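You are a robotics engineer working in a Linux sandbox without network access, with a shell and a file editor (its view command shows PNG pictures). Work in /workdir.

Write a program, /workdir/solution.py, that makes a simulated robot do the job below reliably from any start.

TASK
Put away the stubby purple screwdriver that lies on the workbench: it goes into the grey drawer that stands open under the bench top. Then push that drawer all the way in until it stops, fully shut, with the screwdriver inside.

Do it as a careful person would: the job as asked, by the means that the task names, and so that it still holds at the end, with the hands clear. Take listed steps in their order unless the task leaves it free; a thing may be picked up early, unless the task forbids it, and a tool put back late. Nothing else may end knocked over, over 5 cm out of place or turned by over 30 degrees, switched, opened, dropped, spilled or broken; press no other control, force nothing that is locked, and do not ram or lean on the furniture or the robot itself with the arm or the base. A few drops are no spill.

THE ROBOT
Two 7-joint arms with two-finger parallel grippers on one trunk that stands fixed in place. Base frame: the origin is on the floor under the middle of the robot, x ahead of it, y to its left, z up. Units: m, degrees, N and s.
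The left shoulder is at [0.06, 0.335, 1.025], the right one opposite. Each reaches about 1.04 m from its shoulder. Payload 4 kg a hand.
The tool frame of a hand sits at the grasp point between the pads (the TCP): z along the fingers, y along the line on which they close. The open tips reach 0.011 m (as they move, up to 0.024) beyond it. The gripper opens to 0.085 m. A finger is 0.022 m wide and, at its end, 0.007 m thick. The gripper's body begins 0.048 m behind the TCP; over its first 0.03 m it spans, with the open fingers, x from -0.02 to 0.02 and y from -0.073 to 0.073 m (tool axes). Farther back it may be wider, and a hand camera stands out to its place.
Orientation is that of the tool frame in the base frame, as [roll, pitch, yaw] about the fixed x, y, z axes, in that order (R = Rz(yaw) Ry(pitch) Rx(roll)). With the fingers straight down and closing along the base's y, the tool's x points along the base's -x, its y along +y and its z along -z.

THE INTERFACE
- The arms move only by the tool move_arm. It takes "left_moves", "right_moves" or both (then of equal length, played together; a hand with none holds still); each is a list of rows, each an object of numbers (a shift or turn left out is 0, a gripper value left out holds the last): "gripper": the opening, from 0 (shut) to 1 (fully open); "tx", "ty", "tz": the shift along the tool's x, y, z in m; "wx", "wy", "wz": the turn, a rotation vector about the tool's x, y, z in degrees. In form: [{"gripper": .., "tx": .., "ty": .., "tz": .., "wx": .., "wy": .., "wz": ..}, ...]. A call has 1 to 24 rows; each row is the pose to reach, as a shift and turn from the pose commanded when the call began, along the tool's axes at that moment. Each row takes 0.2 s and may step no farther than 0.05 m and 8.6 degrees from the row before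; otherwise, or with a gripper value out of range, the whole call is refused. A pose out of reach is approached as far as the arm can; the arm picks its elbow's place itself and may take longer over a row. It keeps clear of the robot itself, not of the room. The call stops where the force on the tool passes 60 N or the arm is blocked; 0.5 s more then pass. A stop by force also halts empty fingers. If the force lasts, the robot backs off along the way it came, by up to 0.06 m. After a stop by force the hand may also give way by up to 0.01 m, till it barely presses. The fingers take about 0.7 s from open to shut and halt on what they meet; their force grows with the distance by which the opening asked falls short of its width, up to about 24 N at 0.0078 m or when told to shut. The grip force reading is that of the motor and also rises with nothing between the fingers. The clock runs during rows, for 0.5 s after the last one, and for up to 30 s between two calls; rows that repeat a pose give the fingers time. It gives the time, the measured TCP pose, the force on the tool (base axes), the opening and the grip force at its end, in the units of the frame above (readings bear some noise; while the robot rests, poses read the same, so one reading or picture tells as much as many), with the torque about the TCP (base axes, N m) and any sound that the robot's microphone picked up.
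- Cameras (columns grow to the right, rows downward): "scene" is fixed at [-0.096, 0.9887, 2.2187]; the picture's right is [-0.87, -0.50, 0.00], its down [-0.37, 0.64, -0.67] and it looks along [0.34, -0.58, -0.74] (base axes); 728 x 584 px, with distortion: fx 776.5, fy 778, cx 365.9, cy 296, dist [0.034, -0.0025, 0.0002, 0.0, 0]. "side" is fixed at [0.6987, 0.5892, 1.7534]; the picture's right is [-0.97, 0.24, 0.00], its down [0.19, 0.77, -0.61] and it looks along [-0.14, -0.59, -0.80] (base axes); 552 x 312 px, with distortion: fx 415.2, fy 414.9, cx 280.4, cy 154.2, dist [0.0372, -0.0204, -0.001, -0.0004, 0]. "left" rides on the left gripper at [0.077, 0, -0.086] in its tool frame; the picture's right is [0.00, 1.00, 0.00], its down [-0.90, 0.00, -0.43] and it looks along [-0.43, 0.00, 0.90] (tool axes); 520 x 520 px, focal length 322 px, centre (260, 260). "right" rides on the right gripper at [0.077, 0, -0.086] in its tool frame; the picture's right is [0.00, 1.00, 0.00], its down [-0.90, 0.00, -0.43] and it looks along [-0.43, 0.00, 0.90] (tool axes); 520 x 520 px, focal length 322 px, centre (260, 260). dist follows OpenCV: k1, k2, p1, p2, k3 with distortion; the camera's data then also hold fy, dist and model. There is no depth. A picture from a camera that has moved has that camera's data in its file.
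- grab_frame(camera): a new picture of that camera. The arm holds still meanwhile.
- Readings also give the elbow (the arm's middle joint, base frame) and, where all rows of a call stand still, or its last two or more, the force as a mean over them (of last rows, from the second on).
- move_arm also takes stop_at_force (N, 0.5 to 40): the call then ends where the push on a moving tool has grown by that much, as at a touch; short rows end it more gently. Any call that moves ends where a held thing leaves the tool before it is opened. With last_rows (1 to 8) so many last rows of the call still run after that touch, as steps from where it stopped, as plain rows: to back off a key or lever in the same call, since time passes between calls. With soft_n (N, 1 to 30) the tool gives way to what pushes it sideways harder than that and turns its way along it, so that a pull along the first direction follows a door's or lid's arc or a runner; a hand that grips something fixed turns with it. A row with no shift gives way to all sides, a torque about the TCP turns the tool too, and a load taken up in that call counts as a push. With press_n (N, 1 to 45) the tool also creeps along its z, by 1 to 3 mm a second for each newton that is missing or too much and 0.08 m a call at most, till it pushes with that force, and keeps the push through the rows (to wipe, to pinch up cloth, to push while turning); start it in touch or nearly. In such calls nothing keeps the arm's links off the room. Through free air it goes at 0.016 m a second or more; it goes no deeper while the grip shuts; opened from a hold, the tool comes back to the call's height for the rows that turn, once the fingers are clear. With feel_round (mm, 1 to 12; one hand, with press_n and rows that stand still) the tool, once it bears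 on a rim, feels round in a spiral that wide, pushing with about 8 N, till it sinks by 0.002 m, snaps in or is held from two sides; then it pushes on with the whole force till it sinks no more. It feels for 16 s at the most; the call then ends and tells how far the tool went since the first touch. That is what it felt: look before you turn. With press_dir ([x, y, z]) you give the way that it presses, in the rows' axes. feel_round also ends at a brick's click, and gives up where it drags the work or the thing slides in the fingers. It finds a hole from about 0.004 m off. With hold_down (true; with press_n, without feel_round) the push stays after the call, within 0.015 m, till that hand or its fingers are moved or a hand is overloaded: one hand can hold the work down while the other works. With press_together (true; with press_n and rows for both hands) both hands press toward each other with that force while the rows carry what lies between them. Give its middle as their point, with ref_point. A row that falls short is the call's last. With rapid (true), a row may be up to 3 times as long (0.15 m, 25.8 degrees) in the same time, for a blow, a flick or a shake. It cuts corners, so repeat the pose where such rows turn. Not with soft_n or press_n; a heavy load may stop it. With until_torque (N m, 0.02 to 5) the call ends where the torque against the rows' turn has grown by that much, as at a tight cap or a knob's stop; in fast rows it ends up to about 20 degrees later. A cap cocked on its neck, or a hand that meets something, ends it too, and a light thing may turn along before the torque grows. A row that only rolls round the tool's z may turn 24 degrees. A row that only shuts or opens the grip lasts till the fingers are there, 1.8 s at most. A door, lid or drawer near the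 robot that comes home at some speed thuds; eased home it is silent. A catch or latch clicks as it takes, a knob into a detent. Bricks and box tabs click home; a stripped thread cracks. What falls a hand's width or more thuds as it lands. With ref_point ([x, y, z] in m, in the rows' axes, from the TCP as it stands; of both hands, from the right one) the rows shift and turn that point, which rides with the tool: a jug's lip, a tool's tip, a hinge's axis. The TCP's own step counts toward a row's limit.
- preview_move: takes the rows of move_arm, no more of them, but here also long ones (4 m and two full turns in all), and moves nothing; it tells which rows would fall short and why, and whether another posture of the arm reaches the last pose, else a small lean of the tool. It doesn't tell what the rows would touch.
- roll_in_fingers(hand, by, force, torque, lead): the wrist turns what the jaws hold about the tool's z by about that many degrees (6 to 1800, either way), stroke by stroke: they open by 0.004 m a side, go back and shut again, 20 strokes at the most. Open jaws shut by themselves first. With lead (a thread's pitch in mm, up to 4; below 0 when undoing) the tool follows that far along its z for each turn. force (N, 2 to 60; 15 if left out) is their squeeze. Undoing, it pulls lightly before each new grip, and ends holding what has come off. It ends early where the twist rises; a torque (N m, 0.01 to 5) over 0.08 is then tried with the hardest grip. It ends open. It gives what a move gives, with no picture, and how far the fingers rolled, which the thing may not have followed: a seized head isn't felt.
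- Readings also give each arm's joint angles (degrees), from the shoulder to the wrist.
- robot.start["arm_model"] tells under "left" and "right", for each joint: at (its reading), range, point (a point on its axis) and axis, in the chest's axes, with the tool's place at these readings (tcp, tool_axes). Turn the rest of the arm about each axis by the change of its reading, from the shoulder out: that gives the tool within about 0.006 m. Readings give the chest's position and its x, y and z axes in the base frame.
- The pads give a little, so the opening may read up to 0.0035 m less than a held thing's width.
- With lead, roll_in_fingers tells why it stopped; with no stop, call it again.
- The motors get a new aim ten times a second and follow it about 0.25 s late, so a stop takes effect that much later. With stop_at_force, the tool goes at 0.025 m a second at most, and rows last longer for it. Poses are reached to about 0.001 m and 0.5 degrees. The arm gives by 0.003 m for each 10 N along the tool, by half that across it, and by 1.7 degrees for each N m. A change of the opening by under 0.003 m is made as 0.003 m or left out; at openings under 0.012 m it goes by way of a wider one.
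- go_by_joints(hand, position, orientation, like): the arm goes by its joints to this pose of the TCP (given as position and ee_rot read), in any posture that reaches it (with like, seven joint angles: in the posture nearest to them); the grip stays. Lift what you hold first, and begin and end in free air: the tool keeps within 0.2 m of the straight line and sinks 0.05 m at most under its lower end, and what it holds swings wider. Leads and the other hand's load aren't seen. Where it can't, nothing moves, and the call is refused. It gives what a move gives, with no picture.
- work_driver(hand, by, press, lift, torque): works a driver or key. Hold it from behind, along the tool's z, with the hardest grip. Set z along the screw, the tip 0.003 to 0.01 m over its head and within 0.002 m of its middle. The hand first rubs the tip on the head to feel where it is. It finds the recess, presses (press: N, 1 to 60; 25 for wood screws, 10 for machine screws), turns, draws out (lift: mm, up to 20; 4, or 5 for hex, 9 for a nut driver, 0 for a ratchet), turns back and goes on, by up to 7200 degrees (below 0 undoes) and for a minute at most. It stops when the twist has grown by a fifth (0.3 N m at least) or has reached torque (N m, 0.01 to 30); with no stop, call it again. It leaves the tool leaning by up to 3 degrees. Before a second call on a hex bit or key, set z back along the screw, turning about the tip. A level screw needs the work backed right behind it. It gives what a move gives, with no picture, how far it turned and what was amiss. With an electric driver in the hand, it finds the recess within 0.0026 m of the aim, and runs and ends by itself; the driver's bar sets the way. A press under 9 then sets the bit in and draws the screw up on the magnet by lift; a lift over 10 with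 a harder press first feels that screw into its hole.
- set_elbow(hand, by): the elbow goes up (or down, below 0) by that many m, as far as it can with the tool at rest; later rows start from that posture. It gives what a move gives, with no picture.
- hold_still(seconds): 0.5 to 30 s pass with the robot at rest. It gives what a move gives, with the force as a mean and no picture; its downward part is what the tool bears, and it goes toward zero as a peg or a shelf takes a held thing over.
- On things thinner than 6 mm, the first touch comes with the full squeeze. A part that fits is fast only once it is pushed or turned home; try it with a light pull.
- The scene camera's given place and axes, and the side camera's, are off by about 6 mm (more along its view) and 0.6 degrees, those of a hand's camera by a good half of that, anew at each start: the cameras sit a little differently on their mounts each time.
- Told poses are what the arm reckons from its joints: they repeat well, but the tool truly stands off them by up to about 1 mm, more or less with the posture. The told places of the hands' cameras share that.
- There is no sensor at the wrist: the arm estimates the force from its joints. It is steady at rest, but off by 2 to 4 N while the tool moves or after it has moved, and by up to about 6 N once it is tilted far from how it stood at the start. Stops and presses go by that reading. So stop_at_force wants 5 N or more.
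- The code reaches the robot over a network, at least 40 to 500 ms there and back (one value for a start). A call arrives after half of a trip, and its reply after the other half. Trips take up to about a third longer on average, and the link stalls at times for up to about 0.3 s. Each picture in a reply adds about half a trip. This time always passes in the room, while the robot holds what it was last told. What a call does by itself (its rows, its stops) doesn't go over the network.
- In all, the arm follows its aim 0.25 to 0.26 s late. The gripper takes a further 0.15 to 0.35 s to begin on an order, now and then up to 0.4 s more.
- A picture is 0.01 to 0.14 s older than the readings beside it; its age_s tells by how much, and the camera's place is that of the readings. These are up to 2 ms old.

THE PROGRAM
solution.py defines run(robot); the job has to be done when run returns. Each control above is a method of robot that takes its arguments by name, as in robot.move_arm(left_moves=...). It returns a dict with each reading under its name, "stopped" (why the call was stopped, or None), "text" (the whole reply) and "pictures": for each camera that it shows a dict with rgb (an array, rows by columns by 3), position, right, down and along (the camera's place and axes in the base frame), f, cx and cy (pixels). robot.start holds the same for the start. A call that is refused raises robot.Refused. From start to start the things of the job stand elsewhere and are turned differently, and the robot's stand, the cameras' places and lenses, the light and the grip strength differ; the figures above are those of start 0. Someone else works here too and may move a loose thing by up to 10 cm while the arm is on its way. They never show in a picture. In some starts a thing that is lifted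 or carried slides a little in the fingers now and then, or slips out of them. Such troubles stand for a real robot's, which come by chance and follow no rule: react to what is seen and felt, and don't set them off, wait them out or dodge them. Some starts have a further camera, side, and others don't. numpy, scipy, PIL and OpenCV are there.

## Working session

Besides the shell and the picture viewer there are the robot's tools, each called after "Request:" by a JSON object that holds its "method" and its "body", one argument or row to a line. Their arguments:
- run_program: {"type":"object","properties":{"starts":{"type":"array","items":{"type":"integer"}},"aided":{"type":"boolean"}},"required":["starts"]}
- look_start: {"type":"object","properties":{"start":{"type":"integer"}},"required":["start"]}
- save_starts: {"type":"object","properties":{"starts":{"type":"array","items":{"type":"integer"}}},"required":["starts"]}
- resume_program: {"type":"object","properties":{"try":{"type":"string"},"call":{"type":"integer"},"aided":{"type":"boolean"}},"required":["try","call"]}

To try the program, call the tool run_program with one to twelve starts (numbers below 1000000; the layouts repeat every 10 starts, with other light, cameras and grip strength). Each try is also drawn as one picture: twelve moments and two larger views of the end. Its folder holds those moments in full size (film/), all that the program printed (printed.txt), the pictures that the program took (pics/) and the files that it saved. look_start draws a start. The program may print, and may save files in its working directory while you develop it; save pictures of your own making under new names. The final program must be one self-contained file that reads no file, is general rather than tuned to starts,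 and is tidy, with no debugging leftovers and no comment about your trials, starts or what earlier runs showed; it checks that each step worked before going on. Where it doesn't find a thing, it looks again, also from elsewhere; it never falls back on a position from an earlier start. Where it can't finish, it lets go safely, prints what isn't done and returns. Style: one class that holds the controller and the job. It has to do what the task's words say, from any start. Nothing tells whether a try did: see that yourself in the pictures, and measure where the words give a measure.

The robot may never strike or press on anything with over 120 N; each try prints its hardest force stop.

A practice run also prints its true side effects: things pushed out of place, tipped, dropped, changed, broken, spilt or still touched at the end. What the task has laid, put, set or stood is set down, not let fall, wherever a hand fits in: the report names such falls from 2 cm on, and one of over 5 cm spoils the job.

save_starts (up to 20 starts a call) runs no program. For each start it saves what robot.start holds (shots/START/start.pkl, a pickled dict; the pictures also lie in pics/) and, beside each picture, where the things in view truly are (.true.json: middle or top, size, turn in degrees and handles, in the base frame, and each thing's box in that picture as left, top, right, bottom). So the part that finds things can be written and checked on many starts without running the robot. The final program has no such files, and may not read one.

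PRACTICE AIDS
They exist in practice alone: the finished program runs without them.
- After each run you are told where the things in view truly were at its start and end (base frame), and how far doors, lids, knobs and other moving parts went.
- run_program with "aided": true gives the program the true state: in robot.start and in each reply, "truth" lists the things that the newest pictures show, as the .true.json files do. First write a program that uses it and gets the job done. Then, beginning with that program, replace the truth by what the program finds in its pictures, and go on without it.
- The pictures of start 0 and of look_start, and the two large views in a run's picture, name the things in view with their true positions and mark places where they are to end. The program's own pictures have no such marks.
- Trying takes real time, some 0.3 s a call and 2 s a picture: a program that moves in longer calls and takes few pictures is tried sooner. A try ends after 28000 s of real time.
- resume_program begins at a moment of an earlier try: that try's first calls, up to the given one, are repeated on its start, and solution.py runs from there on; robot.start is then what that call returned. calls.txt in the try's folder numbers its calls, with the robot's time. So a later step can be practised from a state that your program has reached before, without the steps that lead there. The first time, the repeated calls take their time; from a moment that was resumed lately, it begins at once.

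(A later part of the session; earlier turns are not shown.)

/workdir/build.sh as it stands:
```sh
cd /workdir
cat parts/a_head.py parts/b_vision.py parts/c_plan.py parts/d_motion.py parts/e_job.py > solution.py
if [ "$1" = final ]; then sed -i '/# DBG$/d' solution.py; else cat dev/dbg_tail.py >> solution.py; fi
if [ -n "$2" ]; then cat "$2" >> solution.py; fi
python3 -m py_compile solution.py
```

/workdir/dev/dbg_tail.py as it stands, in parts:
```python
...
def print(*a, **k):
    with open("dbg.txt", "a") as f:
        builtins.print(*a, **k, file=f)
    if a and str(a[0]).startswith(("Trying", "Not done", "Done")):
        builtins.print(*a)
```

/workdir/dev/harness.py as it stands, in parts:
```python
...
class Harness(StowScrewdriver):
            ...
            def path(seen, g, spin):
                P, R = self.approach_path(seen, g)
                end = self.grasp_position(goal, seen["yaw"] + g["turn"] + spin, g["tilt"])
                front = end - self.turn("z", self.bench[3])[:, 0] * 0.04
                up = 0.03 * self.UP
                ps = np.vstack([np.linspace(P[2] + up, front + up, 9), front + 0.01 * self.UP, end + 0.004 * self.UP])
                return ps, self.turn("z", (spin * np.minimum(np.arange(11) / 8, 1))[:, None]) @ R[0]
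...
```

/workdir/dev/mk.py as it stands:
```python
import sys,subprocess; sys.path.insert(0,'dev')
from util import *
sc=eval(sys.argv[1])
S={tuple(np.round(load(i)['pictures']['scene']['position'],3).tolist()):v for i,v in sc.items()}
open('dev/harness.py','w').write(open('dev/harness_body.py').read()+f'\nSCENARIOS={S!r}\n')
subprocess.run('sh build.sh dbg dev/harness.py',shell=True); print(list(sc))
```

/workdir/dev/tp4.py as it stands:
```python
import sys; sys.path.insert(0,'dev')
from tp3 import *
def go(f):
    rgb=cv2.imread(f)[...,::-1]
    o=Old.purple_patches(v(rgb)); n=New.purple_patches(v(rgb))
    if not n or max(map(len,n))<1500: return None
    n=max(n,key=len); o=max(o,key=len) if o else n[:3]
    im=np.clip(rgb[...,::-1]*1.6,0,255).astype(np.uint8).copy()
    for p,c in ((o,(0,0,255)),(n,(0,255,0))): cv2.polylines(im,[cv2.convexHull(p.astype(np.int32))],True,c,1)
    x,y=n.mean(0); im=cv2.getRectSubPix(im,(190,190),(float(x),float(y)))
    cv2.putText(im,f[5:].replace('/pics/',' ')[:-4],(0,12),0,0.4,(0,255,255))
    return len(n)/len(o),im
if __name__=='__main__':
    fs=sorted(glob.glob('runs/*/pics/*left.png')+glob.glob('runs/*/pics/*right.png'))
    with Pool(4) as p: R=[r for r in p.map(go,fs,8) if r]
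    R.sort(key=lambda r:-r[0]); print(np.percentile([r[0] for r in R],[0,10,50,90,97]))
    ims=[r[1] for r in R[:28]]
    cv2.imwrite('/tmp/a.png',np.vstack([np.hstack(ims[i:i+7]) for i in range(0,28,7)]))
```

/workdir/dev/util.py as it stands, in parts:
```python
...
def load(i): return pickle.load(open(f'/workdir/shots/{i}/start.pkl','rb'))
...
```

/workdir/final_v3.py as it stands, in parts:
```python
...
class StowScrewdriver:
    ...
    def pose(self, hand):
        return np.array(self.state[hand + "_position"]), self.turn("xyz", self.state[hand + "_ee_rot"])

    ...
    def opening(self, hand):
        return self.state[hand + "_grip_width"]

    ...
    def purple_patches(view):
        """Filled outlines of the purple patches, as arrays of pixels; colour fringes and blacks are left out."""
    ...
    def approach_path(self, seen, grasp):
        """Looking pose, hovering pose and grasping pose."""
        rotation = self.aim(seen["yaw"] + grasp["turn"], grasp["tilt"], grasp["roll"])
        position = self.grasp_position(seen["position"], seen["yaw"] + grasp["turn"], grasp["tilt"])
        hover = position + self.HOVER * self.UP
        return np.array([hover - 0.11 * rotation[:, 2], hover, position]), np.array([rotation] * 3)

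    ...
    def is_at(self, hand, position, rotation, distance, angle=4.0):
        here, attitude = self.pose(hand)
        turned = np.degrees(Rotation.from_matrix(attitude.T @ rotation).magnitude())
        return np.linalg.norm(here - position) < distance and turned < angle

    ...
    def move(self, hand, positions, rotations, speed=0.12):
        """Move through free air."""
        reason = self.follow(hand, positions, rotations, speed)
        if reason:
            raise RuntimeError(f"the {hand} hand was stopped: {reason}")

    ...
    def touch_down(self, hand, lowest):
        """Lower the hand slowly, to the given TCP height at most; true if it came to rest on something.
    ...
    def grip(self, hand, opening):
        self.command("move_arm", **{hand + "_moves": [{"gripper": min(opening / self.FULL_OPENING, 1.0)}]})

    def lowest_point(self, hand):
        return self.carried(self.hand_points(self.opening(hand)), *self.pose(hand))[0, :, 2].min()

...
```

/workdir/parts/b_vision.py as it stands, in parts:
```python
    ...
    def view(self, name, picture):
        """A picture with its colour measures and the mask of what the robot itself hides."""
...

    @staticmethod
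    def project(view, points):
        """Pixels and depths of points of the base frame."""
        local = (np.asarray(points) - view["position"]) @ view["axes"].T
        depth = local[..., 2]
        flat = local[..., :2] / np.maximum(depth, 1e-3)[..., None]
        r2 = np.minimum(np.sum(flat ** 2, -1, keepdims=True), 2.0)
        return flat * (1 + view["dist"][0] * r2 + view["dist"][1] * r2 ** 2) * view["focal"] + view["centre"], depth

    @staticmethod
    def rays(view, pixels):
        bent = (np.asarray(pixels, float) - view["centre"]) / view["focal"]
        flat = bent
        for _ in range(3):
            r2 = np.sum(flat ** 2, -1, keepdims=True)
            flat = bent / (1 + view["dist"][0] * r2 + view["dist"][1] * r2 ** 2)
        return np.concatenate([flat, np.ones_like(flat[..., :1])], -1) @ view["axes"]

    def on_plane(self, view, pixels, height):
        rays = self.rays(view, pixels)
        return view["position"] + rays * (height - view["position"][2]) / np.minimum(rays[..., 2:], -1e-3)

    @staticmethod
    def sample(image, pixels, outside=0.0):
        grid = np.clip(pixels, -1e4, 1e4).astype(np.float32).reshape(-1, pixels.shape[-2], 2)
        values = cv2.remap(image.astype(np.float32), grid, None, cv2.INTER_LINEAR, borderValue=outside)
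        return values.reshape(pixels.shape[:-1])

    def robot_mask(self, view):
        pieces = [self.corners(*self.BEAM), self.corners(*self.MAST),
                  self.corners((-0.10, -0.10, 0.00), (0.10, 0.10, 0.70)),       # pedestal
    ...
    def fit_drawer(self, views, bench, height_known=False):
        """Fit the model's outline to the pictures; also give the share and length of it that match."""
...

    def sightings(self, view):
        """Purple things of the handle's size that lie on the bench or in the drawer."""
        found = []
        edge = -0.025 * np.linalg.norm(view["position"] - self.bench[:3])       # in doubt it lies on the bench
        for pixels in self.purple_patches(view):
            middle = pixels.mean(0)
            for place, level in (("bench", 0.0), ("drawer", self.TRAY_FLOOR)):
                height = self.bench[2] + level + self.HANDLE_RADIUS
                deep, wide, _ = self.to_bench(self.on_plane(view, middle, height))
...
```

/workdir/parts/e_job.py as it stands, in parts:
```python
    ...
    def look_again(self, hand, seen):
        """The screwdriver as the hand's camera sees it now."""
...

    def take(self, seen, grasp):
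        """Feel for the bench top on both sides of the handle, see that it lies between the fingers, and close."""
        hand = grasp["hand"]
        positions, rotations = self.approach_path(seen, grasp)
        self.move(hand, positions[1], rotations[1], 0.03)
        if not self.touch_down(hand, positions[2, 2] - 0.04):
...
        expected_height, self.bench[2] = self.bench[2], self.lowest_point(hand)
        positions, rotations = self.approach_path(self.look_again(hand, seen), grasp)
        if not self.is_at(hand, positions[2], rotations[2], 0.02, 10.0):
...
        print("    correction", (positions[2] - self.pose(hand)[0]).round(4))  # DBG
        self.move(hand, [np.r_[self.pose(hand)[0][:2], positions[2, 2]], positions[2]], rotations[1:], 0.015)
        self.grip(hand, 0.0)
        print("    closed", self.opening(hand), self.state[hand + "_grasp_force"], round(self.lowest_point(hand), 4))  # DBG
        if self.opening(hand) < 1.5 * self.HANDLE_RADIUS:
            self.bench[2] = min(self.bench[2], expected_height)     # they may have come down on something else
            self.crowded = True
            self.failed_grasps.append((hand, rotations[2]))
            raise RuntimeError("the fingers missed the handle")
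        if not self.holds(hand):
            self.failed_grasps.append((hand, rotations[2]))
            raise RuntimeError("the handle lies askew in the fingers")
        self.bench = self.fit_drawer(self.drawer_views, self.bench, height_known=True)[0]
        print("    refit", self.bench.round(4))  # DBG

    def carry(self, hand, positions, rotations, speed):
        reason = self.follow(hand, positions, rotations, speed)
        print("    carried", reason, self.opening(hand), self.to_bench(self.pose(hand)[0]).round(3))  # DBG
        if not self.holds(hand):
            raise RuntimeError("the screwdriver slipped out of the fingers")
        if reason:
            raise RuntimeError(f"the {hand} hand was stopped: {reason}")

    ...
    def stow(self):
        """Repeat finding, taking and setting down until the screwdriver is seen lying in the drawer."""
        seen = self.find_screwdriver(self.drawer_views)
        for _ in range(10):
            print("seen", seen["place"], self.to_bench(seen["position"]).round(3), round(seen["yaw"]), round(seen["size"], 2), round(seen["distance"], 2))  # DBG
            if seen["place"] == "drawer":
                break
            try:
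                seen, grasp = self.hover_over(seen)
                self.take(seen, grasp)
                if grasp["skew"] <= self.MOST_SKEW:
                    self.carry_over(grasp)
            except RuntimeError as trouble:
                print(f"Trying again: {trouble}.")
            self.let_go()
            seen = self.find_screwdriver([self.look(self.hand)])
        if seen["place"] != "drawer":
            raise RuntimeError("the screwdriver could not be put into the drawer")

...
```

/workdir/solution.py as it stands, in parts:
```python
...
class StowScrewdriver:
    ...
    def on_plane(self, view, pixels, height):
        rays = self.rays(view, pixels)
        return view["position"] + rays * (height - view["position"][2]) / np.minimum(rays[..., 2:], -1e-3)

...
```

```bash
cd /workdir && sed -n '/staged/,$p' runs/014_start1/dbg.txt | cut -c1-75 | head -60; echo; sed -n '/staged/,$p' runs/014_start453/dbg.txt | cut -c1-75 | head -22; python3 - <<'E'
import cv2,glob,numpy as np
ims=[]
for r,a,b in (('014_start1',45,125),('014_start453',45,90)):
    fs=[f for f in sorted(glob.glob(f'/workdir/runs/{r}/pics/*left.png')) if a<int(f[-12:-9])<b]
    fs=fs[1:16] if r.endswith('t1') else fs[1:6]
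    ims+=[cv2.putText(cv2.resize(cv2.imread(f),(270,270)),r[9:]+' '+f[-12:-9],(5,20),0,0.6,(0,255,0),2) for f in fs]
while len(ims)%5: ims.append(ims[0]*0)
cv2.imwrite('/tmp/a.png',np.vstack([np.hstack(ims[i:i+5]) for i in range(0,len(ims),5)]))
E
```

```text
---- staged
first fit 4.49 [ 0.5266  0.1879  0.8605 44.961   0.2161]
second fit [ 0.5244  0.1795  0.8675 44.6207  0.2108] 0.68 3.57
seen bench [0.268 0.197 0.011] 134 0.82 0.34
grasp left 0.0 0.0 10.0 0.0 0.042 0.25
    sighting [0.5739 0.5051 0.8785] 134.4 0.76
    sighting [0.576  0.5034 0.8785] 134.8 0.69
    touch 0.8799 [-0.7  0.9  2.1] stopped in row 12 (left hand): the force 
    touch 0.8797 [-0.7  1.5  1.2] stopped in row 6 (left hand): the force o
    sighting [0.5857 0.4941 0.8907] 135.1 0.48
    correction [ 0.0093 -0.0099  0.0038]
    closed 0.0 25.3 0.8818
Trying again: the fingers missed the handle.
seen bench [0.263 0.195 0.011] 132 0.7 0.19
grasp left -10.0 10.0 20.0 0.0 0.04 64.589
    sighting [0.5732 0.5038 0.8785] 132.2 0.72
    sighting [0.5751 0.5018 0.8785] 131.7 0.64
    touch 0.8774 [-0.8 -0.3  2.2] stopped in row 13 (left hand): the force 
    touch 0.8762 [ 0.  -0.7  3.9] stopped in row 6 (left hand): the force o
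    sighting [0.5833 0.4891 0.8872] 133.4 0.46
    correction [ 0.0074 -0.0116  0.0031]
    closed 0.0 25.9 0.8802
Trying again: the fingers missed the handle.
seen bench [0.258 0.197 0.011] 127 0.66 0.19
grasp left -30.0 30.0 50.0 180.0 0.052 56.441
    sighting [0.5738 0.4998 0.8785] 126.9 0.77
    sighting [0.5727 0.5022 0.8785] 126.9 0.78
    touch 0.8598 [ 0.1 -1.4  1.6] stopped in row 8 (left hand): the force o
    touch 0.8598 [-0.3 -0.8  2.6] stopped in row 6 (left hand): the force o
    sighting [0.5724 0.5036 0.8708] 126.7 0.85
    correction [-0.0005  0.0013  0.0043]
    closed 0.0221 32.8 0.8615
    refit [ 0.5302  0.1799  0.8598 44.4633  0.2153]
seen bench [0.262 0.205 0.011] 96 0.84 0.2
grasp left -40.0 40.0 20.0 0.0 0.058 38.213
    sighting [0.572  0.5173 0.8708] 97.0 0.83
    sighting [0.573  0.5164 0.8708] 96.9 0.82
    touch 0.8599 [-0.4 -0.2  2.4] stopped in row 6 (left hand): the force o
    touch 0.8599 [-1.2 -0.5  2.1] stopped in row 7 (left hand): the force o
    sighting [0.5738 0.5167 0.8709] 94.6 0.8
    correction [-0.0003 -0.0001  0.0064]
    closed 0.0221 32.9 0.8619
    refit [ 0.5302  0.1799  0.8599 44.4622  0.2153]
seen bench [0.255 0.211 0.011] 56 0.82 0.17
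grasp left -10.0 10.0 20.0 0.0 0.04 16.83
    sighting [0.5661 0.5099 0.8709] 55.0 0.81
    sighting [0.5658 0.5083 0.8709] 55.3 0.75
    touch 0.8599 [-2.2 -1.6  2.9] stopped in row 5 (left hand): the force o
    touch 0.8599 [-2.  -0.3  1.5] stopped in row 5 (left hand): the force o
    sighting [0.5592 0.4989 0.8709] 72.5 0.41
Trying again: the handle does not lie between the fingers.
seen bench [0.256 0.21  0.011] 55 0.8 0.18
grasp left -10.0 10.0 20.0 0.0 0.04 16.526
    sighting [0.5659 0.51   0.8709] 54.8 0.8
    sighting [0.5657 0.5084 0.8709] 55.0 0.76
    touch 0.8597 [1.4 0.7 1.2] stopped in row 5 (left hand): the force on t
    touch 0.8597 [1.4 1.  0.2] stopped in row 6 (left hand): the force on t
    sighting [0.5594 0.4991 0.8707] 70.3 0.42
Trying again: the handle does not lie between the fingers.
seen bench [0.256 0.21  0.011] 55 0.8 0.18

---- staged
first fit 4.23 [ 0.5265  0.1805  0.8674 45.1755  0.2138]
second fit [ 0.5254  0.1806  0.869  45.1225  0.2136] 0.82 3.85
seen bench [0.27  0.204 0.011] 135 0.89 0.41
grasp left 0.0 0.0 10.0 0.0 0.042 0.25
    sighting [0.5769 0.5102 0.88  ] 135.3 0.87
    sighting [0.5781 0.509  0.88  ] 135.5 0.82
    touch 0.9116 [ 0.2 -2.5  4.9] stopped in row 5 (left hand): the force o
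    touch 0.9116 [-0.6 -1.7  2.7] stopped in row 7 (left hand): the force o
    sighting [0.6002 0.4885 0.9226] 135.4 0.37
Trying again: the handle does not lie between the fingers.
seen bench [0.27  0.176 0.011] 136 0.53 0.18
grasp left 0.0 0.0 0.0 0.0 0.042 0.0
    sighting [0.5856 0.5014 0.9226] 135.2 0.64
    sighting [0.5912 0.4963 0.9226] 135.5 0.51
    sighting [0.5922 0.4948 0.9226] 135.7 0.5
Trying again: the fingers did not find the bench top.
seen bench [0.27  0.178 0.011] 135 0.54 0.19
grasp left 0.0 0.0 0.0 0.0 0.042 0.0
    sighting [0.5853 0.5014 0.9226] 135.8 0.64
    sighting [0.5914 0.4962 0.9226] 135.4 0.5
Trying again: the fingers did not find the bench top.
```

View /tmp/a.png

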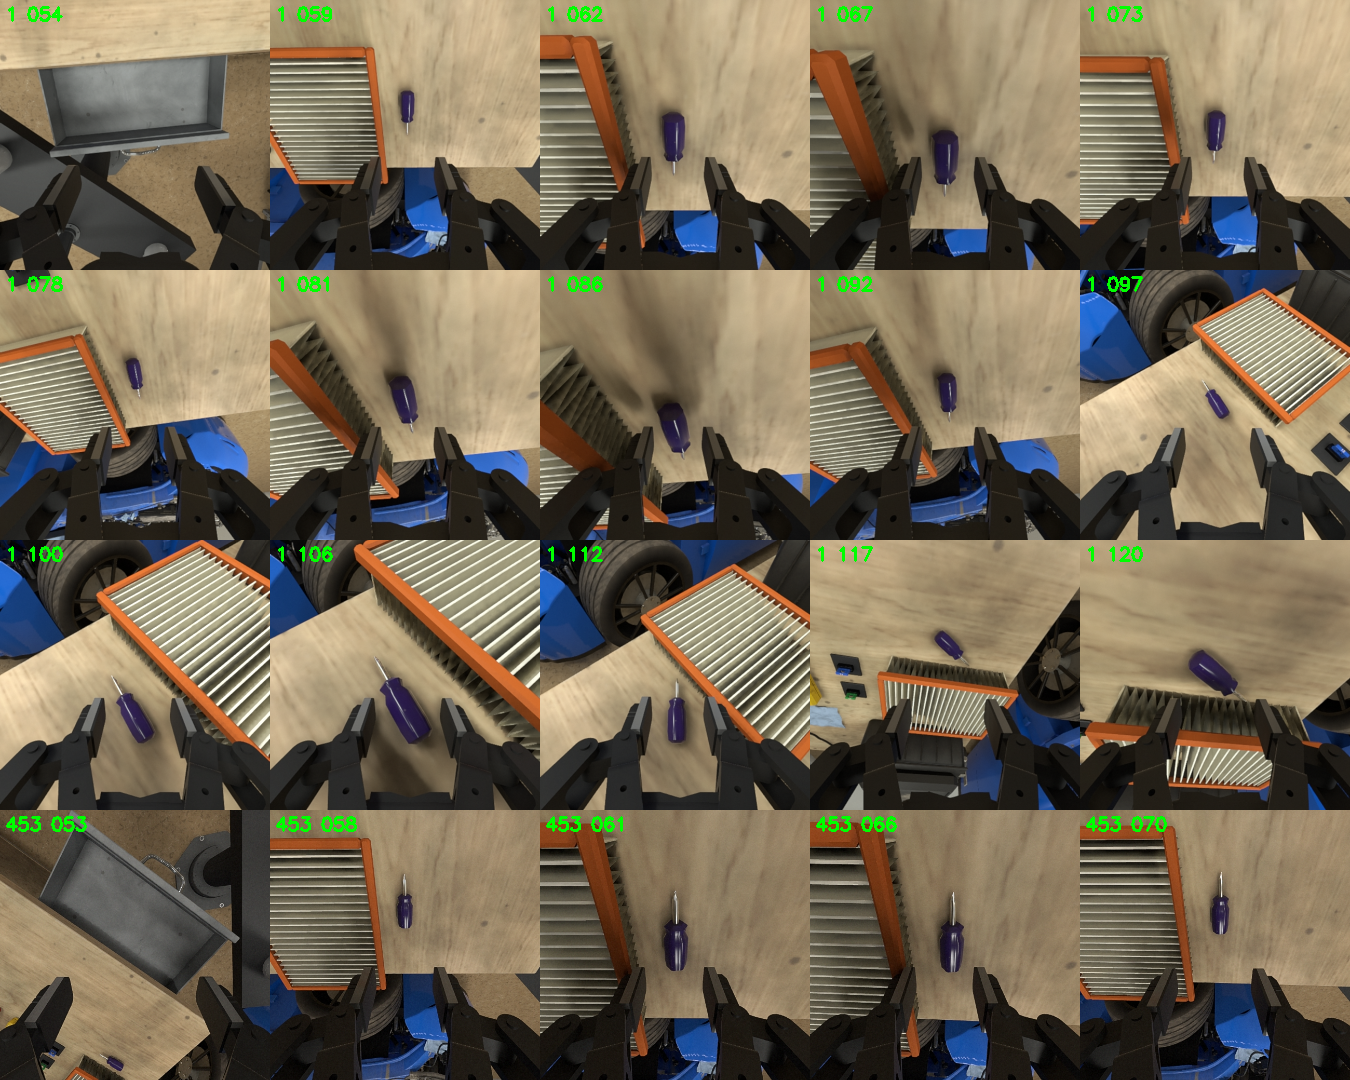

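```bash
cd /workdir && python3 - <<'E'
import sys; sys.path.insert(0,'dev')
import cv2,glob,numpy as np,importlib.util
sp=importlib.util.spec_from_file_location('n','final_v3.py'); m=importlib.util.module_from_spec(sp); sp.loader.exec_module(m); C=m.StowScrewdriver
fs=[f for f in sorted(glob.glob('runs/014_start1/pics/*left.png')) if 134<int(f[-12:-9])<160]; print(fs)
ims=[]
for f in fs[1:5]:
    rgb=cv2.imread(f)[...,::-1]; logs=np.log(cv2.GaussianBlur(rgb.astype(np.float32),(0,0),0.8)+8)
    im=np.clip(rgb[...,::-1]*1.6,0,255).astype(np.uint8).copy()
    for p in C.purple_patches({'logs':logs}): cv2.polylines(im,[cv2.convexHull(p.astype(np.int32))],True,(0,255,0),1)
    red,blue=(logs[...,c]-logs[...,1] for c in (0,2))
    ch=np.clip(np.dstack([blue*300,(blue>0.17)*(red>0.15*blue)*(red<1.1*blue+0.15)*120,red*300]),0,255).astype(np.uint8)
    ims.append(np.vstack([im[150:450,110:410],ch[150:450,110:410]]))
cv2.imwrite('/tmp/a.png',np.hstack(ims))
E
```

```text
['runs/014_start1/pics/136_left.png', 'runs/014_start1/pics/139_left.png', 'runs/014_start1/pics/145_left.png', 'runs/014_start1/pics/148_left.png', 'runs/014_start1/pics/152_left.png', 'runs/014_start1/pics/155_left.png']
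```

View /tmp/a.png

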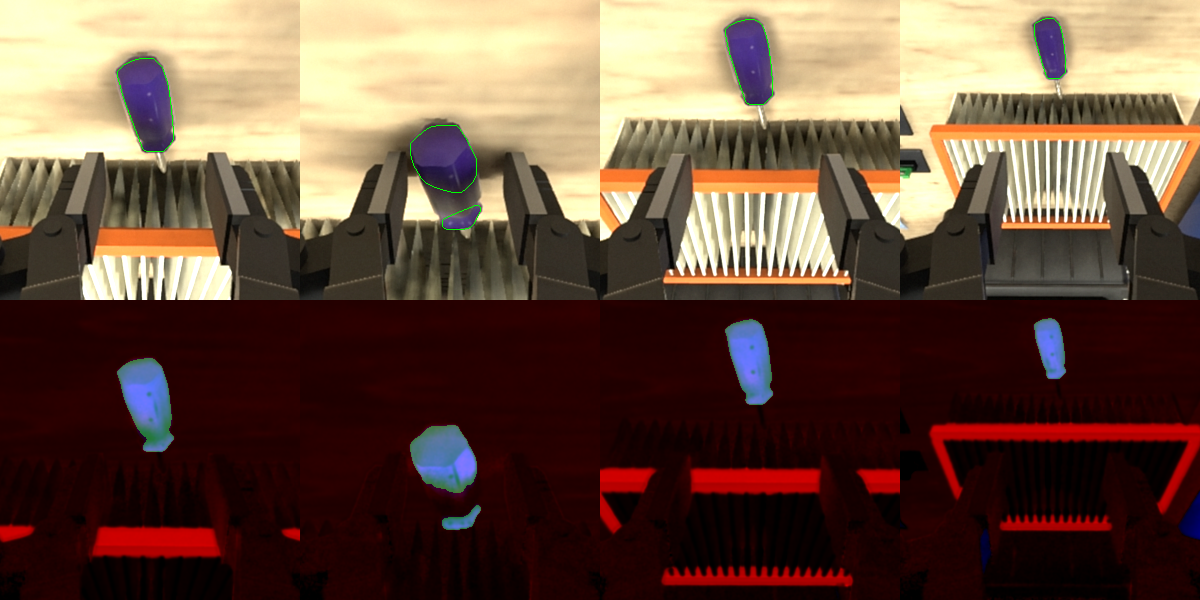

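```bash
cd /workdir && python3 - <<'E'
p='parts/b_vision.py'; s=open(p).read()
a=s.index('    @staticmethod\n    def purple_patches'); b=s.index('    def sightings')
s=s[:a]+'''    @staticmethod
    def purple_mask(view):
        """Where the picture is purple; colour fringes and tinted blacks are left out."""
        lit = view["logs"][..., 2] > 3.3
        red, blue = (view["logs"][..., channel] - view["logs"][..., 1] for channel in (0, 2))
        tinted = ((blue > 0.17) & (red > 0.15 * blue) & (red < 1.1 * blue + 0.15)).astype(np.uint8)
        solid = cv2.erode(tinted, cv2.getStructuringElement(cv2.MORPH_CROSS, (3, 3))) > 0
        labels = cv2.connectedComponents(cv2.morphologyEx(tinted, cv2.MORPH_CLOSE, np.ones((5, 5), np.uint8)))[1]
        mask = np.zeros_like(tinted)
        for label in np.unique(labels[solid & lit]):
            patch = labels == label
            core = patch & solid
            if core.sum() > 0.1 * patch.sum() and blue[core].mean() > 0.28 and lit[core].mean() > 0.3:
                mask[patch] = 1
        return mask

    @classmethod
    def purple_patches(cls, view):
        """Filled outlines of the purple things, as arrays of pixels; pieces that a gleam parts are joined."""
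        mask = cls.purple_mask(view)
        gap = int(0.8 * np.sqrt(np.count_nonzero(mask))) + 1
        count, labels = cv2.connectedComponents(cv2.dilate(mask, np.ones((gap, gap), np.uint8)))
        patches = []
        for label in range(1, count):
            filled = np.zeros_like(mask)
            cv2.fillConvexPoly(filled, cv2.convexHull(cv2.findNonZero(mask * (labels == label))), 1)
            patches.append(cv2.findNonZero(filled)[:, 0].astype(float))
        return patches

'''+s[b:]
open(p,'w').write(s)

p='parts/e_job.py'; s=open(p).read()
a=s.index('    def take(self'); b=s.index('    def carry(self')
s=s[:a]+'''    def close_on(self, seen, grasp):
        """Centre the fingers, which stand on the bench, on the handle and close them."""
        hand = grasp["hand"]
        positions, rotations = self.approach_path(seen, grasp)
        if not self.is_at(hand, positions[2], rotations[2], 0.02, 10.0):
            raise RuntimeError("the handle does not lie between the fingers")
        print("    correction", (positions[2] - self.pose(hand)[0]).round(4))  # DBG
        self.move(hand, [np.r_[self.pose(hand)[0][:2], positions[2, 2]], positions[2]], rotations[1:], 0.015)
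        self.grip(hand, 0.0)
        print("    closed", self.opening(hand), self.state[hand + "_grasp_force"], round(self.lowest_point(hand), 4))  # DBG
        if not 1.5 * self.HANDLE_RADIUS < self.opening(hand) < 2.5 * self.HANDLE_RADIUS:
            raise RuntimeError("the fingers did not close squarely on the handle")

    def take(self, seen, grasp):
        """Feel for the bench top on both sides of the handle, look once more, and close on it.

        The felt height is kept only if that works, as the hand may have come down on something else.
        """
        hand, expected_height = grasp["hand"], self.bench[2]
        positions, rotations = self.approach_path(seen, grasp)
        try:
            self.move(hand, positions[1], rotations[1], 0.03)
            if not self.touch_down(hand, positions[2, 2] - 0.04):
                raise RuntimeError("the fingers did not find the bench top")
            self.bench[2] = self.lowest_point(hand)
            self.close_on(self.look_again(hand, seen), grasp)
        except RuntimeError:
            self.crowded |= bool(self.lowest_point(hand) > expected_height + 0.008)
            self.bench[2] = min(self.bench[2], expected_height)
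            self.failed_grasps.append((hand, rotations[2]))
            raise
        self.bench = self.fit_drawer(self.drawer_views, self.bench, height_known=True)[0]
        print("    refit", self.bench.round(4))  # DBG

'''+s[b:]
s=s.replace('''        for _ in range(10):
            print("seen"''','''        for _ in range(12):
            print("seen"''')
open(p,'w').write(s)
E
cp final_v3.py /tmp/old_solution.py; sh build.sh final && python3 dev/tp3.py && python3 dev/tp4.py && cp /tmp/a.png /tmp/b.png && python3 -c "
import cv2
cv2.imwrite('/tmp/b.png',cv2.imread('/tmp/b.png')[:380])"
```

```text
warmo [1191    4   18]
warmn [1191    4    2]
coolo [1191    8   18]
cooln [1191    8   11]
greeno [1191    9   11]
greenn [1191    9    0]
mago [1191    1   12]
magn [1191    0    6]
darko [1191    7    6]
darkn [1191    7    0]
brighto [1191    2    9]
brightn [1191    1    3]
[1. 1. 1. 1. 1.]
```

View /tmp/b.png

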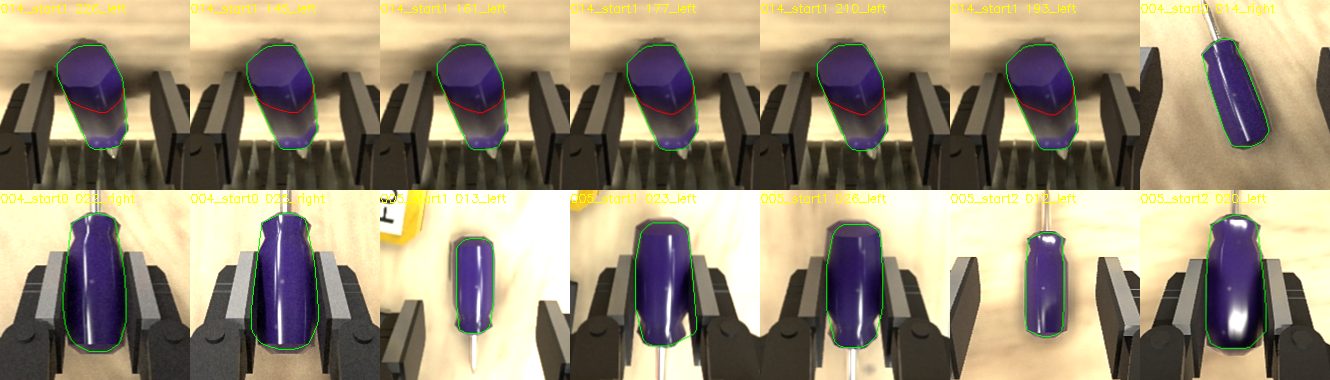

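```bash
cd /workdir && python3 dev/mk.py '{1:dict(place=(0.25,0.2,90,0.018)),453:dict(place=(0.25,0.2,90,0.022)),18:dict(place=(0.25,0.15,90,0.015)),19:dict(place=(0.25,0.2,90,0.018)),14:dict(place=(0.25,0.15,90,0.018)),16:dict(place=(0.285,-0.1,90,0.026))}'
```

```text
[1, 453, 18, 19, 14, 16]
```

Request:
{"method": "run_program", "body": {
  "starts": [1,453,18,19,14,16]
}}

```text
start 1: the program ran to its end; ended at 294 s after 150 calls; force stops 0; side effects: none; picture: runs/015_start1/film.png
truly, at the start (base frame, m): purple stubby screwdriver middle [0.733, 0.381, 0.871], turned 147.0 degrees; left workbench drawer middle [0.52, 0.174, 0.735], slid to 0.27 (shut 0.0, open 0.565); new air filter middle [0.636, 0.594, 0.89], turned -45.0 degrees; new blue fifteen amp fuse middle [0.75, 0.453, 0.875], turned -45.0 degrees; fifteen amp spare fuse holder middle [0.75, 0.453, 0.866], turned -45.0 degrees; new green thirty amp fuse middle [0.799, 0.502, 0.875], turned -45.0 degrees; fuse tester key middle [0.833, 0.38, 0.89], slid to -0.0 (shut 0.0, open 0.002); thirty amp spare fuse holder middle [0.799, 0.502, 0.866], turned -45.0 degrees; fuse tester middle [0.856, 0.403, 0.879], turned -45.0 degrees
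truly, at the end (base frame, m): purple stubby screwdriver middle [0.646, 0.307, 0.718], turned 134.0 degrees; left workbench drawer middle [0.711, 0.365, 0.735], slid to -0.0 (shut 0.0, open 0.565)
truly, parts that move: left workbench drawer slides from 0 (shut) to 565 (open) mm: 270 at the start, -0 to 270 on the way, -0 at the end; fuse tester key slides from 0 (shut) to 2 (open) mm: -0 at the start, -0 to -0 on the way, -0 at the end; relay tester key slides from 0 (shut) to 2 (open) mm: -0 at the start, -0 to -0 on the way, -0 at the end; right air box clip turns from 0 (shut) to 70 (open) degrees: -0 at the start, -0 to -0 on the way, -0 at the end; left air box clip turns from 0 (shut) to 70 (open) degrees: -0 at the start, -0 to -0 on the way, -0 at the end; middle workbench drawer slides from 0 (shut) to 565 (open) mm: 0 at the start, 0 to 0 on the way, 0 at the end
scenario {'place': (0.25, 0.2, 90, 0.018)}
Trying again: the fingers did not close squarely on the handle.
Trying again: the fingers did not close squarely on the handle.
Done: the screwdriver is in the drawer and the drawer is shut.

start 453: the program ran to its end; ended at 287 s after 148 calls; force stops 0; side effects: none; picture: runs/015_start453/film.png
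truly, at the start (base frame, m): purple stubby screwdriver middle [0.72, 0.059, 0.871], turned -46.0 degrees; left workbench drawer middle [0.52, 0.174, 0.735], slid to 0.27 (shut 0.0, open 0.565); new blue fifteen amp fuse middle [0.75, 0.453, 0.875], turned -45.0 degrees; fifteen amp spare fuse holder middle [0.75, 0.453, 0.866], turned -45.0 degrees; new air filter middle [0.636, 0.594, 0.89], turned -45.0 degrees; fuse tester key middle [0.833, 0.38, 0.89], slid to -0.0 (shut 0.0, open 0.002)
truly, at the end (base frame, m): purple stubby screwdriver middle [0.646, 0.305, 0.718], turned 135.0 degrees; left workbench drawer middle [0.711, 0.365, 0.735], slid to -0.0 (shut 0.0, open 0.565)
truly, parts that move: left workbench drawer slides from 0 (shut) to 565 (open) mm: 270 at the start, -0 to 270 on the way, -0 at the end; fuse tester key slides from 0 (shut) to 2 (open) mm: -0 at the start, -0 to -0 on the way, -0 at the end; middle workbench drawer slides from 0 (shut) to 565 (open) mm: 0 at the start, 0 to 0 on the way, 0 at the end; right air box clip turns from 0 (shut) to 70 (open) degrees: -0 at the start, -0 to -0 on the way, -0 at the end; left air box clip turns from 0 (shut) to 70 (open) degrees: -0 at the start, -0 to -0 on the way, -0 at the end; relay tester key slides from 0 (shut) to 2 (open) mm: -0 at the start, -0 to -0 on the way, -0 at the end
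scenario {'place': (0.25, 0.2, 90, 0.022)}
Trying again: the fingers did not close squarely on the handle.
Trying again: the fingers did not close squarely on the handle.
Trying again: the fingers did not close squarely on the handle.
Trying again: the fingers did not close squarely on the handle.
Done: the screwdriver is in the drawer and the drawer is shut.

start 18: the program ran to its end; ended at 12 s after 3 calls; force stops 0; side effects: none; picture: runs/015_start18/film.png
truly, at the start (base frame, m): purple stubby screwdriver middle [0.652, 0.099, 0.871], turned -145.0 degrees; left workbench drawer middle [0.541, 0.205, 0.735], slid to 0.27 (shut 0.0, open 0.565)
truly, at the end (base frame, m): purple stubby screwdriver middle [0.652, 0.099, 0.871], turned -145.0 degrees; left workbench drawer middle [0.541, 0.205, 0.735], slid to 0.27 (shut 0.0, open 0.565)
truly, parts that move: left workbench drawer slides from 0 (shut) to 565 (open) mm: 270 at the start, 270 to 270 on the way, 270 at the end
scenario {'place': (0.25, 0.15, 90, 0.015)}
cannot stage

start 19: the program ran to its end; ended at 244 s after 101 calls; force stops 0; side effects: none; picture: runs/015_start19/film.png
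truly, at the start (base frame, m): purple stubby screwdriver middle [0.792, 0.2, 0.871], turned -72.0 degrees; left workbench drawer inside top [0.671, 0.325, 0.707], turned -45.0 degrees; left workbench drawer middle [0.591, 0.245, 0.735], slid to 0.27 (shut 0.0, open 0.565); new air filter middle [0.707, 0.665, 0.89], turned -45.0 degrees; new blue fifteen amp fuse middle [0.82, 0.524, 0.875], turned -45.0 degrees; fifteen amp spare fuse holder middle [0.82, 0.524, 0.866], turned -45.0 degrees
truly, at the end (base frame, m): purple stubby screwdriver middle [0.653, 0.462, 0.718], turned -60.0 degrees; left workbench drawer middle [0.782, 0.436, 0.735], slid to -0.0 (shut 0.0, open 0.565)
truly, parts that move: left workbench drawer slides from 0 (shut) to 565 (open) mm: 270 at the start, 0 to 270 on the way, -0 at the end; fuse tester key slides from 0 (shut) to 2 (open) mm: -0 at the start, -0 to -0 on the way, -0 at the end; relay tester key slides from 0 (shut) to 2 (open) mm: -0 at the start, -0 to -0 on the way, -0 at the end; test pen key slides from 0 (shut) to 2 (open) mm: -0 at the start, -0 to -0 on the way, -0 at the end; middle workbench drawer slides from 0 (shut) to 565 (open) mm: 0 at the start, 0 to 0 on the way, 0 at the end; left air box clip turns from 0 (shut) to 70 (open) degrees: -0 at the start, -0 to -0 on the way, -0 at the end; right air box clip turns from 0 (shut) to 70 (open) degrees: -0 at the start, -0 to -0 on the way, -0 at the end
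scenario {'place': (0.25, 0.2, 90, 0.018)}
Trying again: the fingers did not close squarely on the handle.
Done: the screwdriver is in the drawer and the drawer is shut.

start 14: the program ran to its end; ended at 209 s after 112 calls; force stops 0; side effects: none; picture: runs/015_start14/film.png
truly, at the start (base frame, m): purple stubby screwdriver middle [0.642, -0.107, 0.871], turned 5.0 degrees; left workbench drawer middle [0.528, -0.167, 0.735], slid to 0.27 (shut 0.0, open 0.565); test pen key middle [0.552, -0.629, 0.88], slid to -0.0 (shut 0.0, open 0.002); relay tester key middle [0.649, -0.564, 0.89], slid to -0.0 (shut 0.0, open 0.002); brake fluid test pen middle [0.508, -0.672, 0.87], turned -135.0 degrees; fuse tester key middle [0.734, -0.479, 0.89], slid to -0.0 (shut 0.0, open 0.002); relay tester middle [0.672, -0.587, 0.879], turned -135.0 degrees
truly, at the end (base frame, m): purple stubby screwdriver middle [0.73, -0.18, 0.718], turned 90.0 degrees; left workbench drawer middle [0.719, -0.358, 0.735], slid to -0.0 (shut 0.0, open 0.565)
truly, parts that move: left workbench drawer slides from 0 (shut) to 565 (open) mm: 270 at the start, -0 to 270 on the way, -0 at the end; test pen key slides from 0 (shut) to 2 (open) mm: -0 at the start, -0 to -0 on the way, -0 at the end; relay tester key slides from 0 (shut) to 2 (open) mm: -0 at the start, -0 to -0 on the way, -0 at the end; fuse tester key slides from 0 (shut) to 2 (open) mm: -0 at the start, -0 to -0 on the way, -0 at the end
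scenario {'place': (0.25, 0.15, 90, 0.018)}
Trying again: the right hand was stopped: stopped in row 2 (right hand): the arm was blocked (hand on something outside); the commanded pose is now the measured one.
Trying again: the fingers did not close squarely on the handle.
Done: the screwdriver is in the drawer and the drawer is shut.

start 16: the program ran to its end; ended at 357 s after 237 calls; force stops 0; side effects: none; picture: runs/015_start16/film.png
truly, at the start (base frame, m): purple stubby screwdriver middle [0.675, -0.069, 0.871], turned 52.0 degrees; left workbench drawer inside top [0.608, -0.246, 0.707], turned -135.0 degrees; left workbench drawer middle [0.528, -0.167, 0.735], slid to 0.27 (shut 0.0, open 0.565); relay tester key middle [0.649, -0.564, 0.89], slid to -0.0 (shut 0.0, open 0.002); fuse tester key middle [0.734, -0.479, 0.89], slid to -0.0 (shut 0.0, open 0.002); relay tester middle [0.672, -0.587, 0.879], turned -135.0 degrees; fuse tester middle [0.757, -0.502, 0.879], turned -135.0 degrees; new blue fifteen amp fuse middle [0.806, -0.396, 0.875], turned -135.0 degrees; brake fluid test pen middle [0.509, -0.672, 0.87], turned -135.0 degrees; fifteen amp spare fuse holder middle [0.806, -0.396, 0.866], turned -135.0 degrees
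truly, at the end (base frame, m): purple stubby screwdriver middle [0.693, -0.447, 0.871], turned 46.0 degrees; left workbench drawer inside top [0.608, -0.246, 0.707], turned -135.0 degrees; left workbench drawer middle [0.528, -0.167, 0.735], slid to 0.27 (shut 0.0, open 0.565); fuse tester key middle [0.736, -0.48, 0.89], slid to -0.0 (shut 0.0, open 0.002); fuse tester middle [0.758, -0.503, 0.879], turned -135.0 degrees; relay tester key middle [0.649, -0.564, 0.89], slid to -0.0 (shut 0.0, open 0.002); new blue fifteen amp fuse middle [0.806, -0.396, 0.875], turned -135.0 degrees; fifteen amp spare fuse holder middle [0.806, -0.396, 0.866], turned -135.0 degrees; relay tester middle [0.672, -0.587, 0.879], turned -135.0 degrees; new green thirty amp fuse middle [0.856, -0.445, 0.875], turned -135.0 degrees; thirty amp spare fuse holder middle [0.856, -0.445, 0.866], turned -135.0 degrees; test pen key middle [0.552, -0.629, 0.88], slid to -0.0 (shut 0.0, open 0.002); blue rag middle [0.867, -0.618, 0.862], its own corners [[0.876, -0.54, 0.861], [0.788, -0.623, 0.861], [0.861, -0.695, 0.861], [0.945, -0.61, 0.863]], 91% lying open; brake fluid test pen middle [0.509, -0.672, 0.87], turned -135.0 degrees; right air box clip middle [0.968, -0.545, 0.949], turned to -0.0 degrees (shut 0.0, open 70.0); breather valve middle [0.616, -0.727, 0.872], turned -135.0 degrees
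truly, parts that move: left workbench drawer slides from 0 (shut) to 565 (open) mm: 270 at the start, 270 to 270 on the way, 270 at the end; relay tester key slides from 0 (shut) to 2 (open) mm: -0 at the start, -0 to -0 on the way, -0 at the end; fuse tester key slides from 0 (shut) to 2 (open) mm: -0 at the start, -0 to -0 on the way, -0 at the end; right air box clip turns from 0 (shut) to 70 (open) degrees: -0 at the start, -0 to -0 on the way, -0 at the end; test pen key slides from 0 (shut) to 2 (open) mm: -0 at the start, -0 to -0 on the way, -0 at the end
scenario {'place': (0.285, -0.1, 90, 0.026)}
Trying again: the fingers did not close squarely on the handle.
Trying again: the fingers did not close squarely on the handle.
Trying again: the fingers did not close squarely on the handle.
Trying again: the fingers did not close squarely on the handle.
Trying again: the handle does not lie between the fingers.
Trying again: the handle does not lie between the fingers.
Trying again: the fingers did not close squarely on the handle.
Trying again: the fingers did not close squarely on the handle.
Trying again: the fingers did not close squarely on the handle.
Trying again: the fingers did not close squarely on the handle.
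Trying again: the fingers did not close squarely on the handle.
Trying again: the fingers did not close squarely on the handle.
Not done: the screwdriver is not in the drawer and the drawer is not shut, as the screwdriver could not be put into the drawer.
```

```bash
cd /workdir && for r in 015_start16 015_start453; do sed -n '/staged/,$p' runs/$r/dbg.txt | grep -E "^seen|^grasp|touch|closed" | awk '/touch/{t=$2;next} /^seen/{if(t)printf " touch %s\n",t; t=""; printf "%s",$0; next} {printf " | %s",$0}' | sed 's/  */ /g' | cut -c1-150; echo; done; python3 - <<'E'
import cv2,glob,numpy as np
fs=[f for f in sorted(glob.glob(f'/workdir/runs/015_start16/pics/*right.png')) if 60<int(f[-13:-10])<175]
ims=[cv2.putText(cv2.resize(cv2.imread(f)[130:450,100:420],(220,220)),f[-13:-10],(5,20),0,0.6,(0,255,0),2) for f in fs[:18]]
while len(ims)%6: ims.append(ims[0]*0)
cv2.imwrite('/tmp/a.png',np.vstack([np.hstack(ims[i:i+6]) for i in range(0,len(ims),6)]))
E
```

```text
seen bench [ 0.301 -0.082 0.011] -137 0.36 0.44 | grasp right 0.0 0.0 0.0 0.0 0.042 1.202 | closed 0.0 28.5 0.8915 touch 0.89
seen bench [ 0.31 -0.093 0.011] 46 0.79 0.2 | grasp right -10.0 10.0 20.0 180.0 0.04 68.448 | closed 0.0 32.1 0.892 touch 0.8901
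seen bench [ 0.311 -0.096 0.011] 46 0.83 0.2 | grasp right -20.0 20.0 20.0 180.0 0.046 68.454 | closed 0.0 33.2 0.8922 touch 0.8906
seen bench [ 0.311 -0.097 0.011] 46 0.82 0.2 | grasp right -20.0 20.0 30.0 180.0 0.046 66.973 | closed 0.0 32.9 0.892 touch 0.8902
seen bench [ 0.31 -0.098 0.011] 46 0.83 0.2 | grasp right -10.0 10.0 20.0 0.0 0.04 68.171 touch 0.8901
seen bench [ 0.303 -0.103 0.011] 46 0.71 0.18 | grasp right -20.0 20.0 20.0 0.0 0.046 68.441 touch 0.888
seen bench [ 0.302 -0.101 0.011] 46 0.74 0.18 | grasp right 220.0 40.0 40.0 180.0 0.058 65.032 | closed 0.0 32.6 0.8914 touch 0.8898
seen bench [ 0.304 -0.098 0.011] 45 0.86 0.2 | grasp right 0.0 0.0 0.0 0.0 0.034 70.398 | closed 0.0 32.7 0.8921 touch 0.8904
seen bench [ 0.303 -0.1 0.011] 46 0.77 0.2 | grasp right 220.0 40.0 30.0 180.0 0.058 68.971 | closed 0.0 33.3 0.8906 touch 0.8895
seen bench [ 0.304 -0.099 0.011] 45 0.83 0.2 | grasp right 0.0 0.0 10.0 180.0 0.034 70.312 | closed 0.0 33.4 0.8922 touch 0.8904
seen bench [ 0.31 -0.095 0.011] 46 0.8 0.2 | grasp right 230.0 50.0 30.0 180.0 0.064 69.045 | closed 0.0 33.4 0.8895 touch 0.8879
seen bench [ 0.305 -0.099 0.011] 46 0.82 0.2 | grasp right 220.0 40.0 50.0 180.0 0.058 65.612 | closed 0.0 32.9 0.8913

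seen bench [0.269 0.206 0.011] 135 0.89 0.41 | grasp left 0.0 0.0 10.0 0.0 0.042 0.25 | closed 0.0 27.0 0.8825 touch 0.881
seen bench [0.268 0.197 0.011] 135 0.83 0.19 | grasp left -10.0 10.0 20.0 0.0 0.04 68.224 | closed 0.0 26.8 0.8808 touch 0.8794
seen bench [0.267 0.195 0.011] 136 0.77 0.19 | grasp left -20.0 20.0 20.0 0.0 0.046 68.282 | closed 0.0 25.2 0.8801 touch 0.8773
seen bench [0.268 0.197 0.011] 141 0.78 0.19 | grasp left 190.0 10.0 20.0 180.0 0.04 62.939 | closed 0.0 25.4 0.8816 touch 0.8786
seen bench [0.259 0.201 0.011] 144 0.86 0.2 | grasp left 190.0 10.0 20.0 0.0 0.04 62.299 | closed 0.022 34.6 0.8617 touch 0.7127
seen drawer [-0.099 -0.01 -0.142] 136 1.01 0.31
```

View /tmp/a.png

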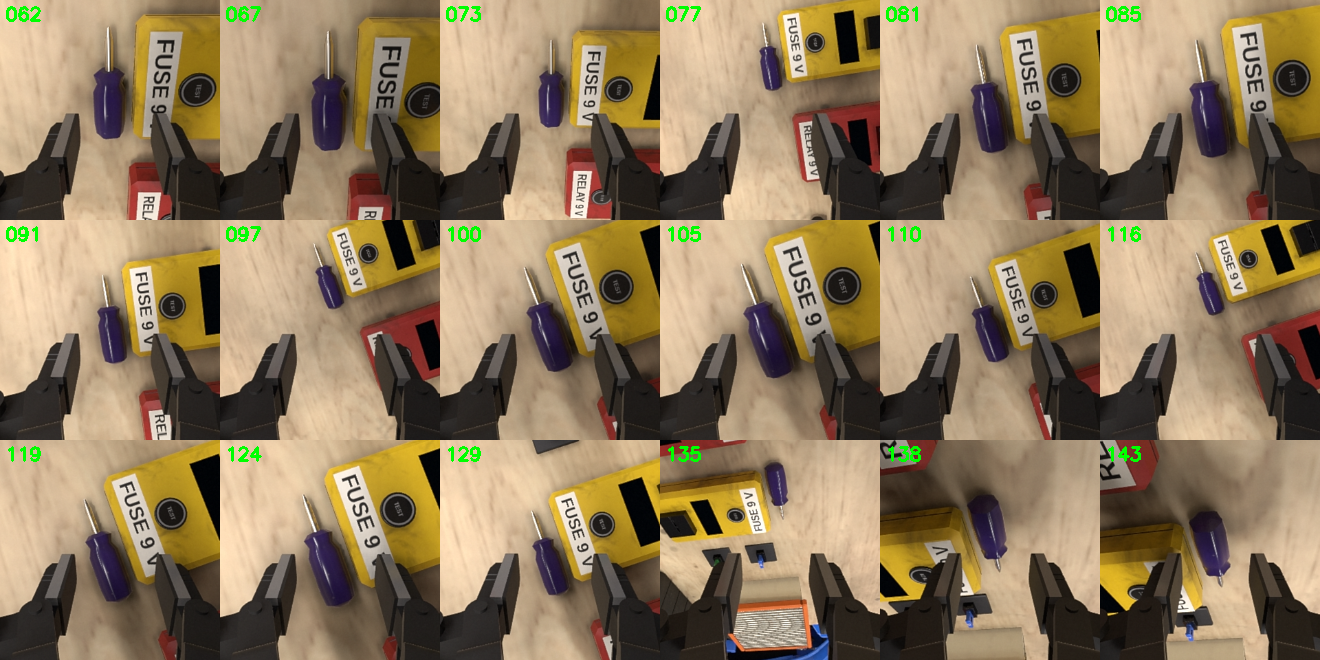

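```bash
cd /workdir && sed -n '/staged/,$p' runs/015_start14/dbg.txt | cut -c1-90 | head -14; sh build.sh final; cat > dev/moved.py <<'E'
import sys,glob,json,cv2,numpy as np,importlib.util
sp=importlib.util.spec_from_file_location('n','/workdir/solution.py'); m=importlib.util.module_from_spec(sp); sp.loader.exec_module(m); C=m.StowScrewdriver
j=C.__new__(C)
for d in sorted(sum((glob.glob(f'/workdir/runs/{b}_start*') for b in sys.argv[1:]),[])):
    P=[]
    for f in sorted(glob.glob(d+'/pics/*.png')):
        p=json.load(open(f[:-3]+'json')); rgb=cv2.imread(f)[...,::-1]
        v=dict(position=np.array(p['position']),axes=np.array([p['right'],p['down'],p['along']]),focal=np.array([p['f'],p.get('fy',p['f'])]),centre=np.array([p['cx'],p['cy']])-.5,dist=np.array(p.get('dist',np.zeros(5))),logs=np.log(cv2.GaussianBlur(rgb.astype(np.float32),(0,0),0.8)+8))
        L=C.purple_patches(v)
        if L:
            q=max(L,key=len); P.append((f.split('/')[-1],len(q),j.on_plane(v,q.mean(0),0.871)))
    first=[x for x in P if x[0].startswith('000')]; close=[x for x in P if x[1]>2300]
    print(d.split('start')[1],round(1000*min(np.linalg.norm(x[2]-close[0][2]) for x in first)),end=' | ')
E
python3 dev/moved.py 005 006 007 013
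```

```text
---- staged
first fit 4.39 [  0.5421  -0.1729   0.8522 -45.1327   0.2141]
second fit [  0.539   -0.1752   0.8553 -45.051    0.2138] 0.87 3.84
seen bench [0.274 0.163 0.011] 49 0.7 0.64
grasp right 0.0 0.0 30.0 180.0 0.042 2.25
    sighting [ 0.8313 -0.2588  0.8663] 47.1 0.86
    sighting [ 0.8322 -0.259   0.8663] 46.6 0.87
    sighting [ 0.8319 -0.259   0.8663] 47.1 0.85
Trying again: the right hand was stopped: stopped in row 2 (right hand): the arm was block
seen bench [0.266 0.148 0.011] 47 0.85 0.2
grasp right -10.0 10.0 20.0 180.0 0.048 2.869
    sighting [ 0.83   -0.2588  0.8663] 46.7 0.88
    sighting [ 0.8304 -0.2586  0.8663] 47.5 0.85
    touch 0.8781 [-2.   1.2 -0.5] stopped in row 10 (right hand): the force on the tool ch
1 10 | 2 9 | 3 4 | 4 7 | 5 4 | 6 4 | 7 2 | 8 9 | 9 1 | 10 7 | 11 10 | 12 6 | 13 4 | 14 6 | 15 6 | 16 2 | 17 2 | 18 6 | 19 4 | 1019 7 | 120 4 | 2022 2 | 231 2 | 3032 4 | 342 5 | 453 4 | 564 5 | 675 8 | 786 5 | 897 3 | 908 3 | 107066 1 | 118077 8 | 129088 7 | 130099 4 | 41000 9 | 52011 1 | 63022 9 | 74033 8 | 85044 6 | 96055 7 | 
```

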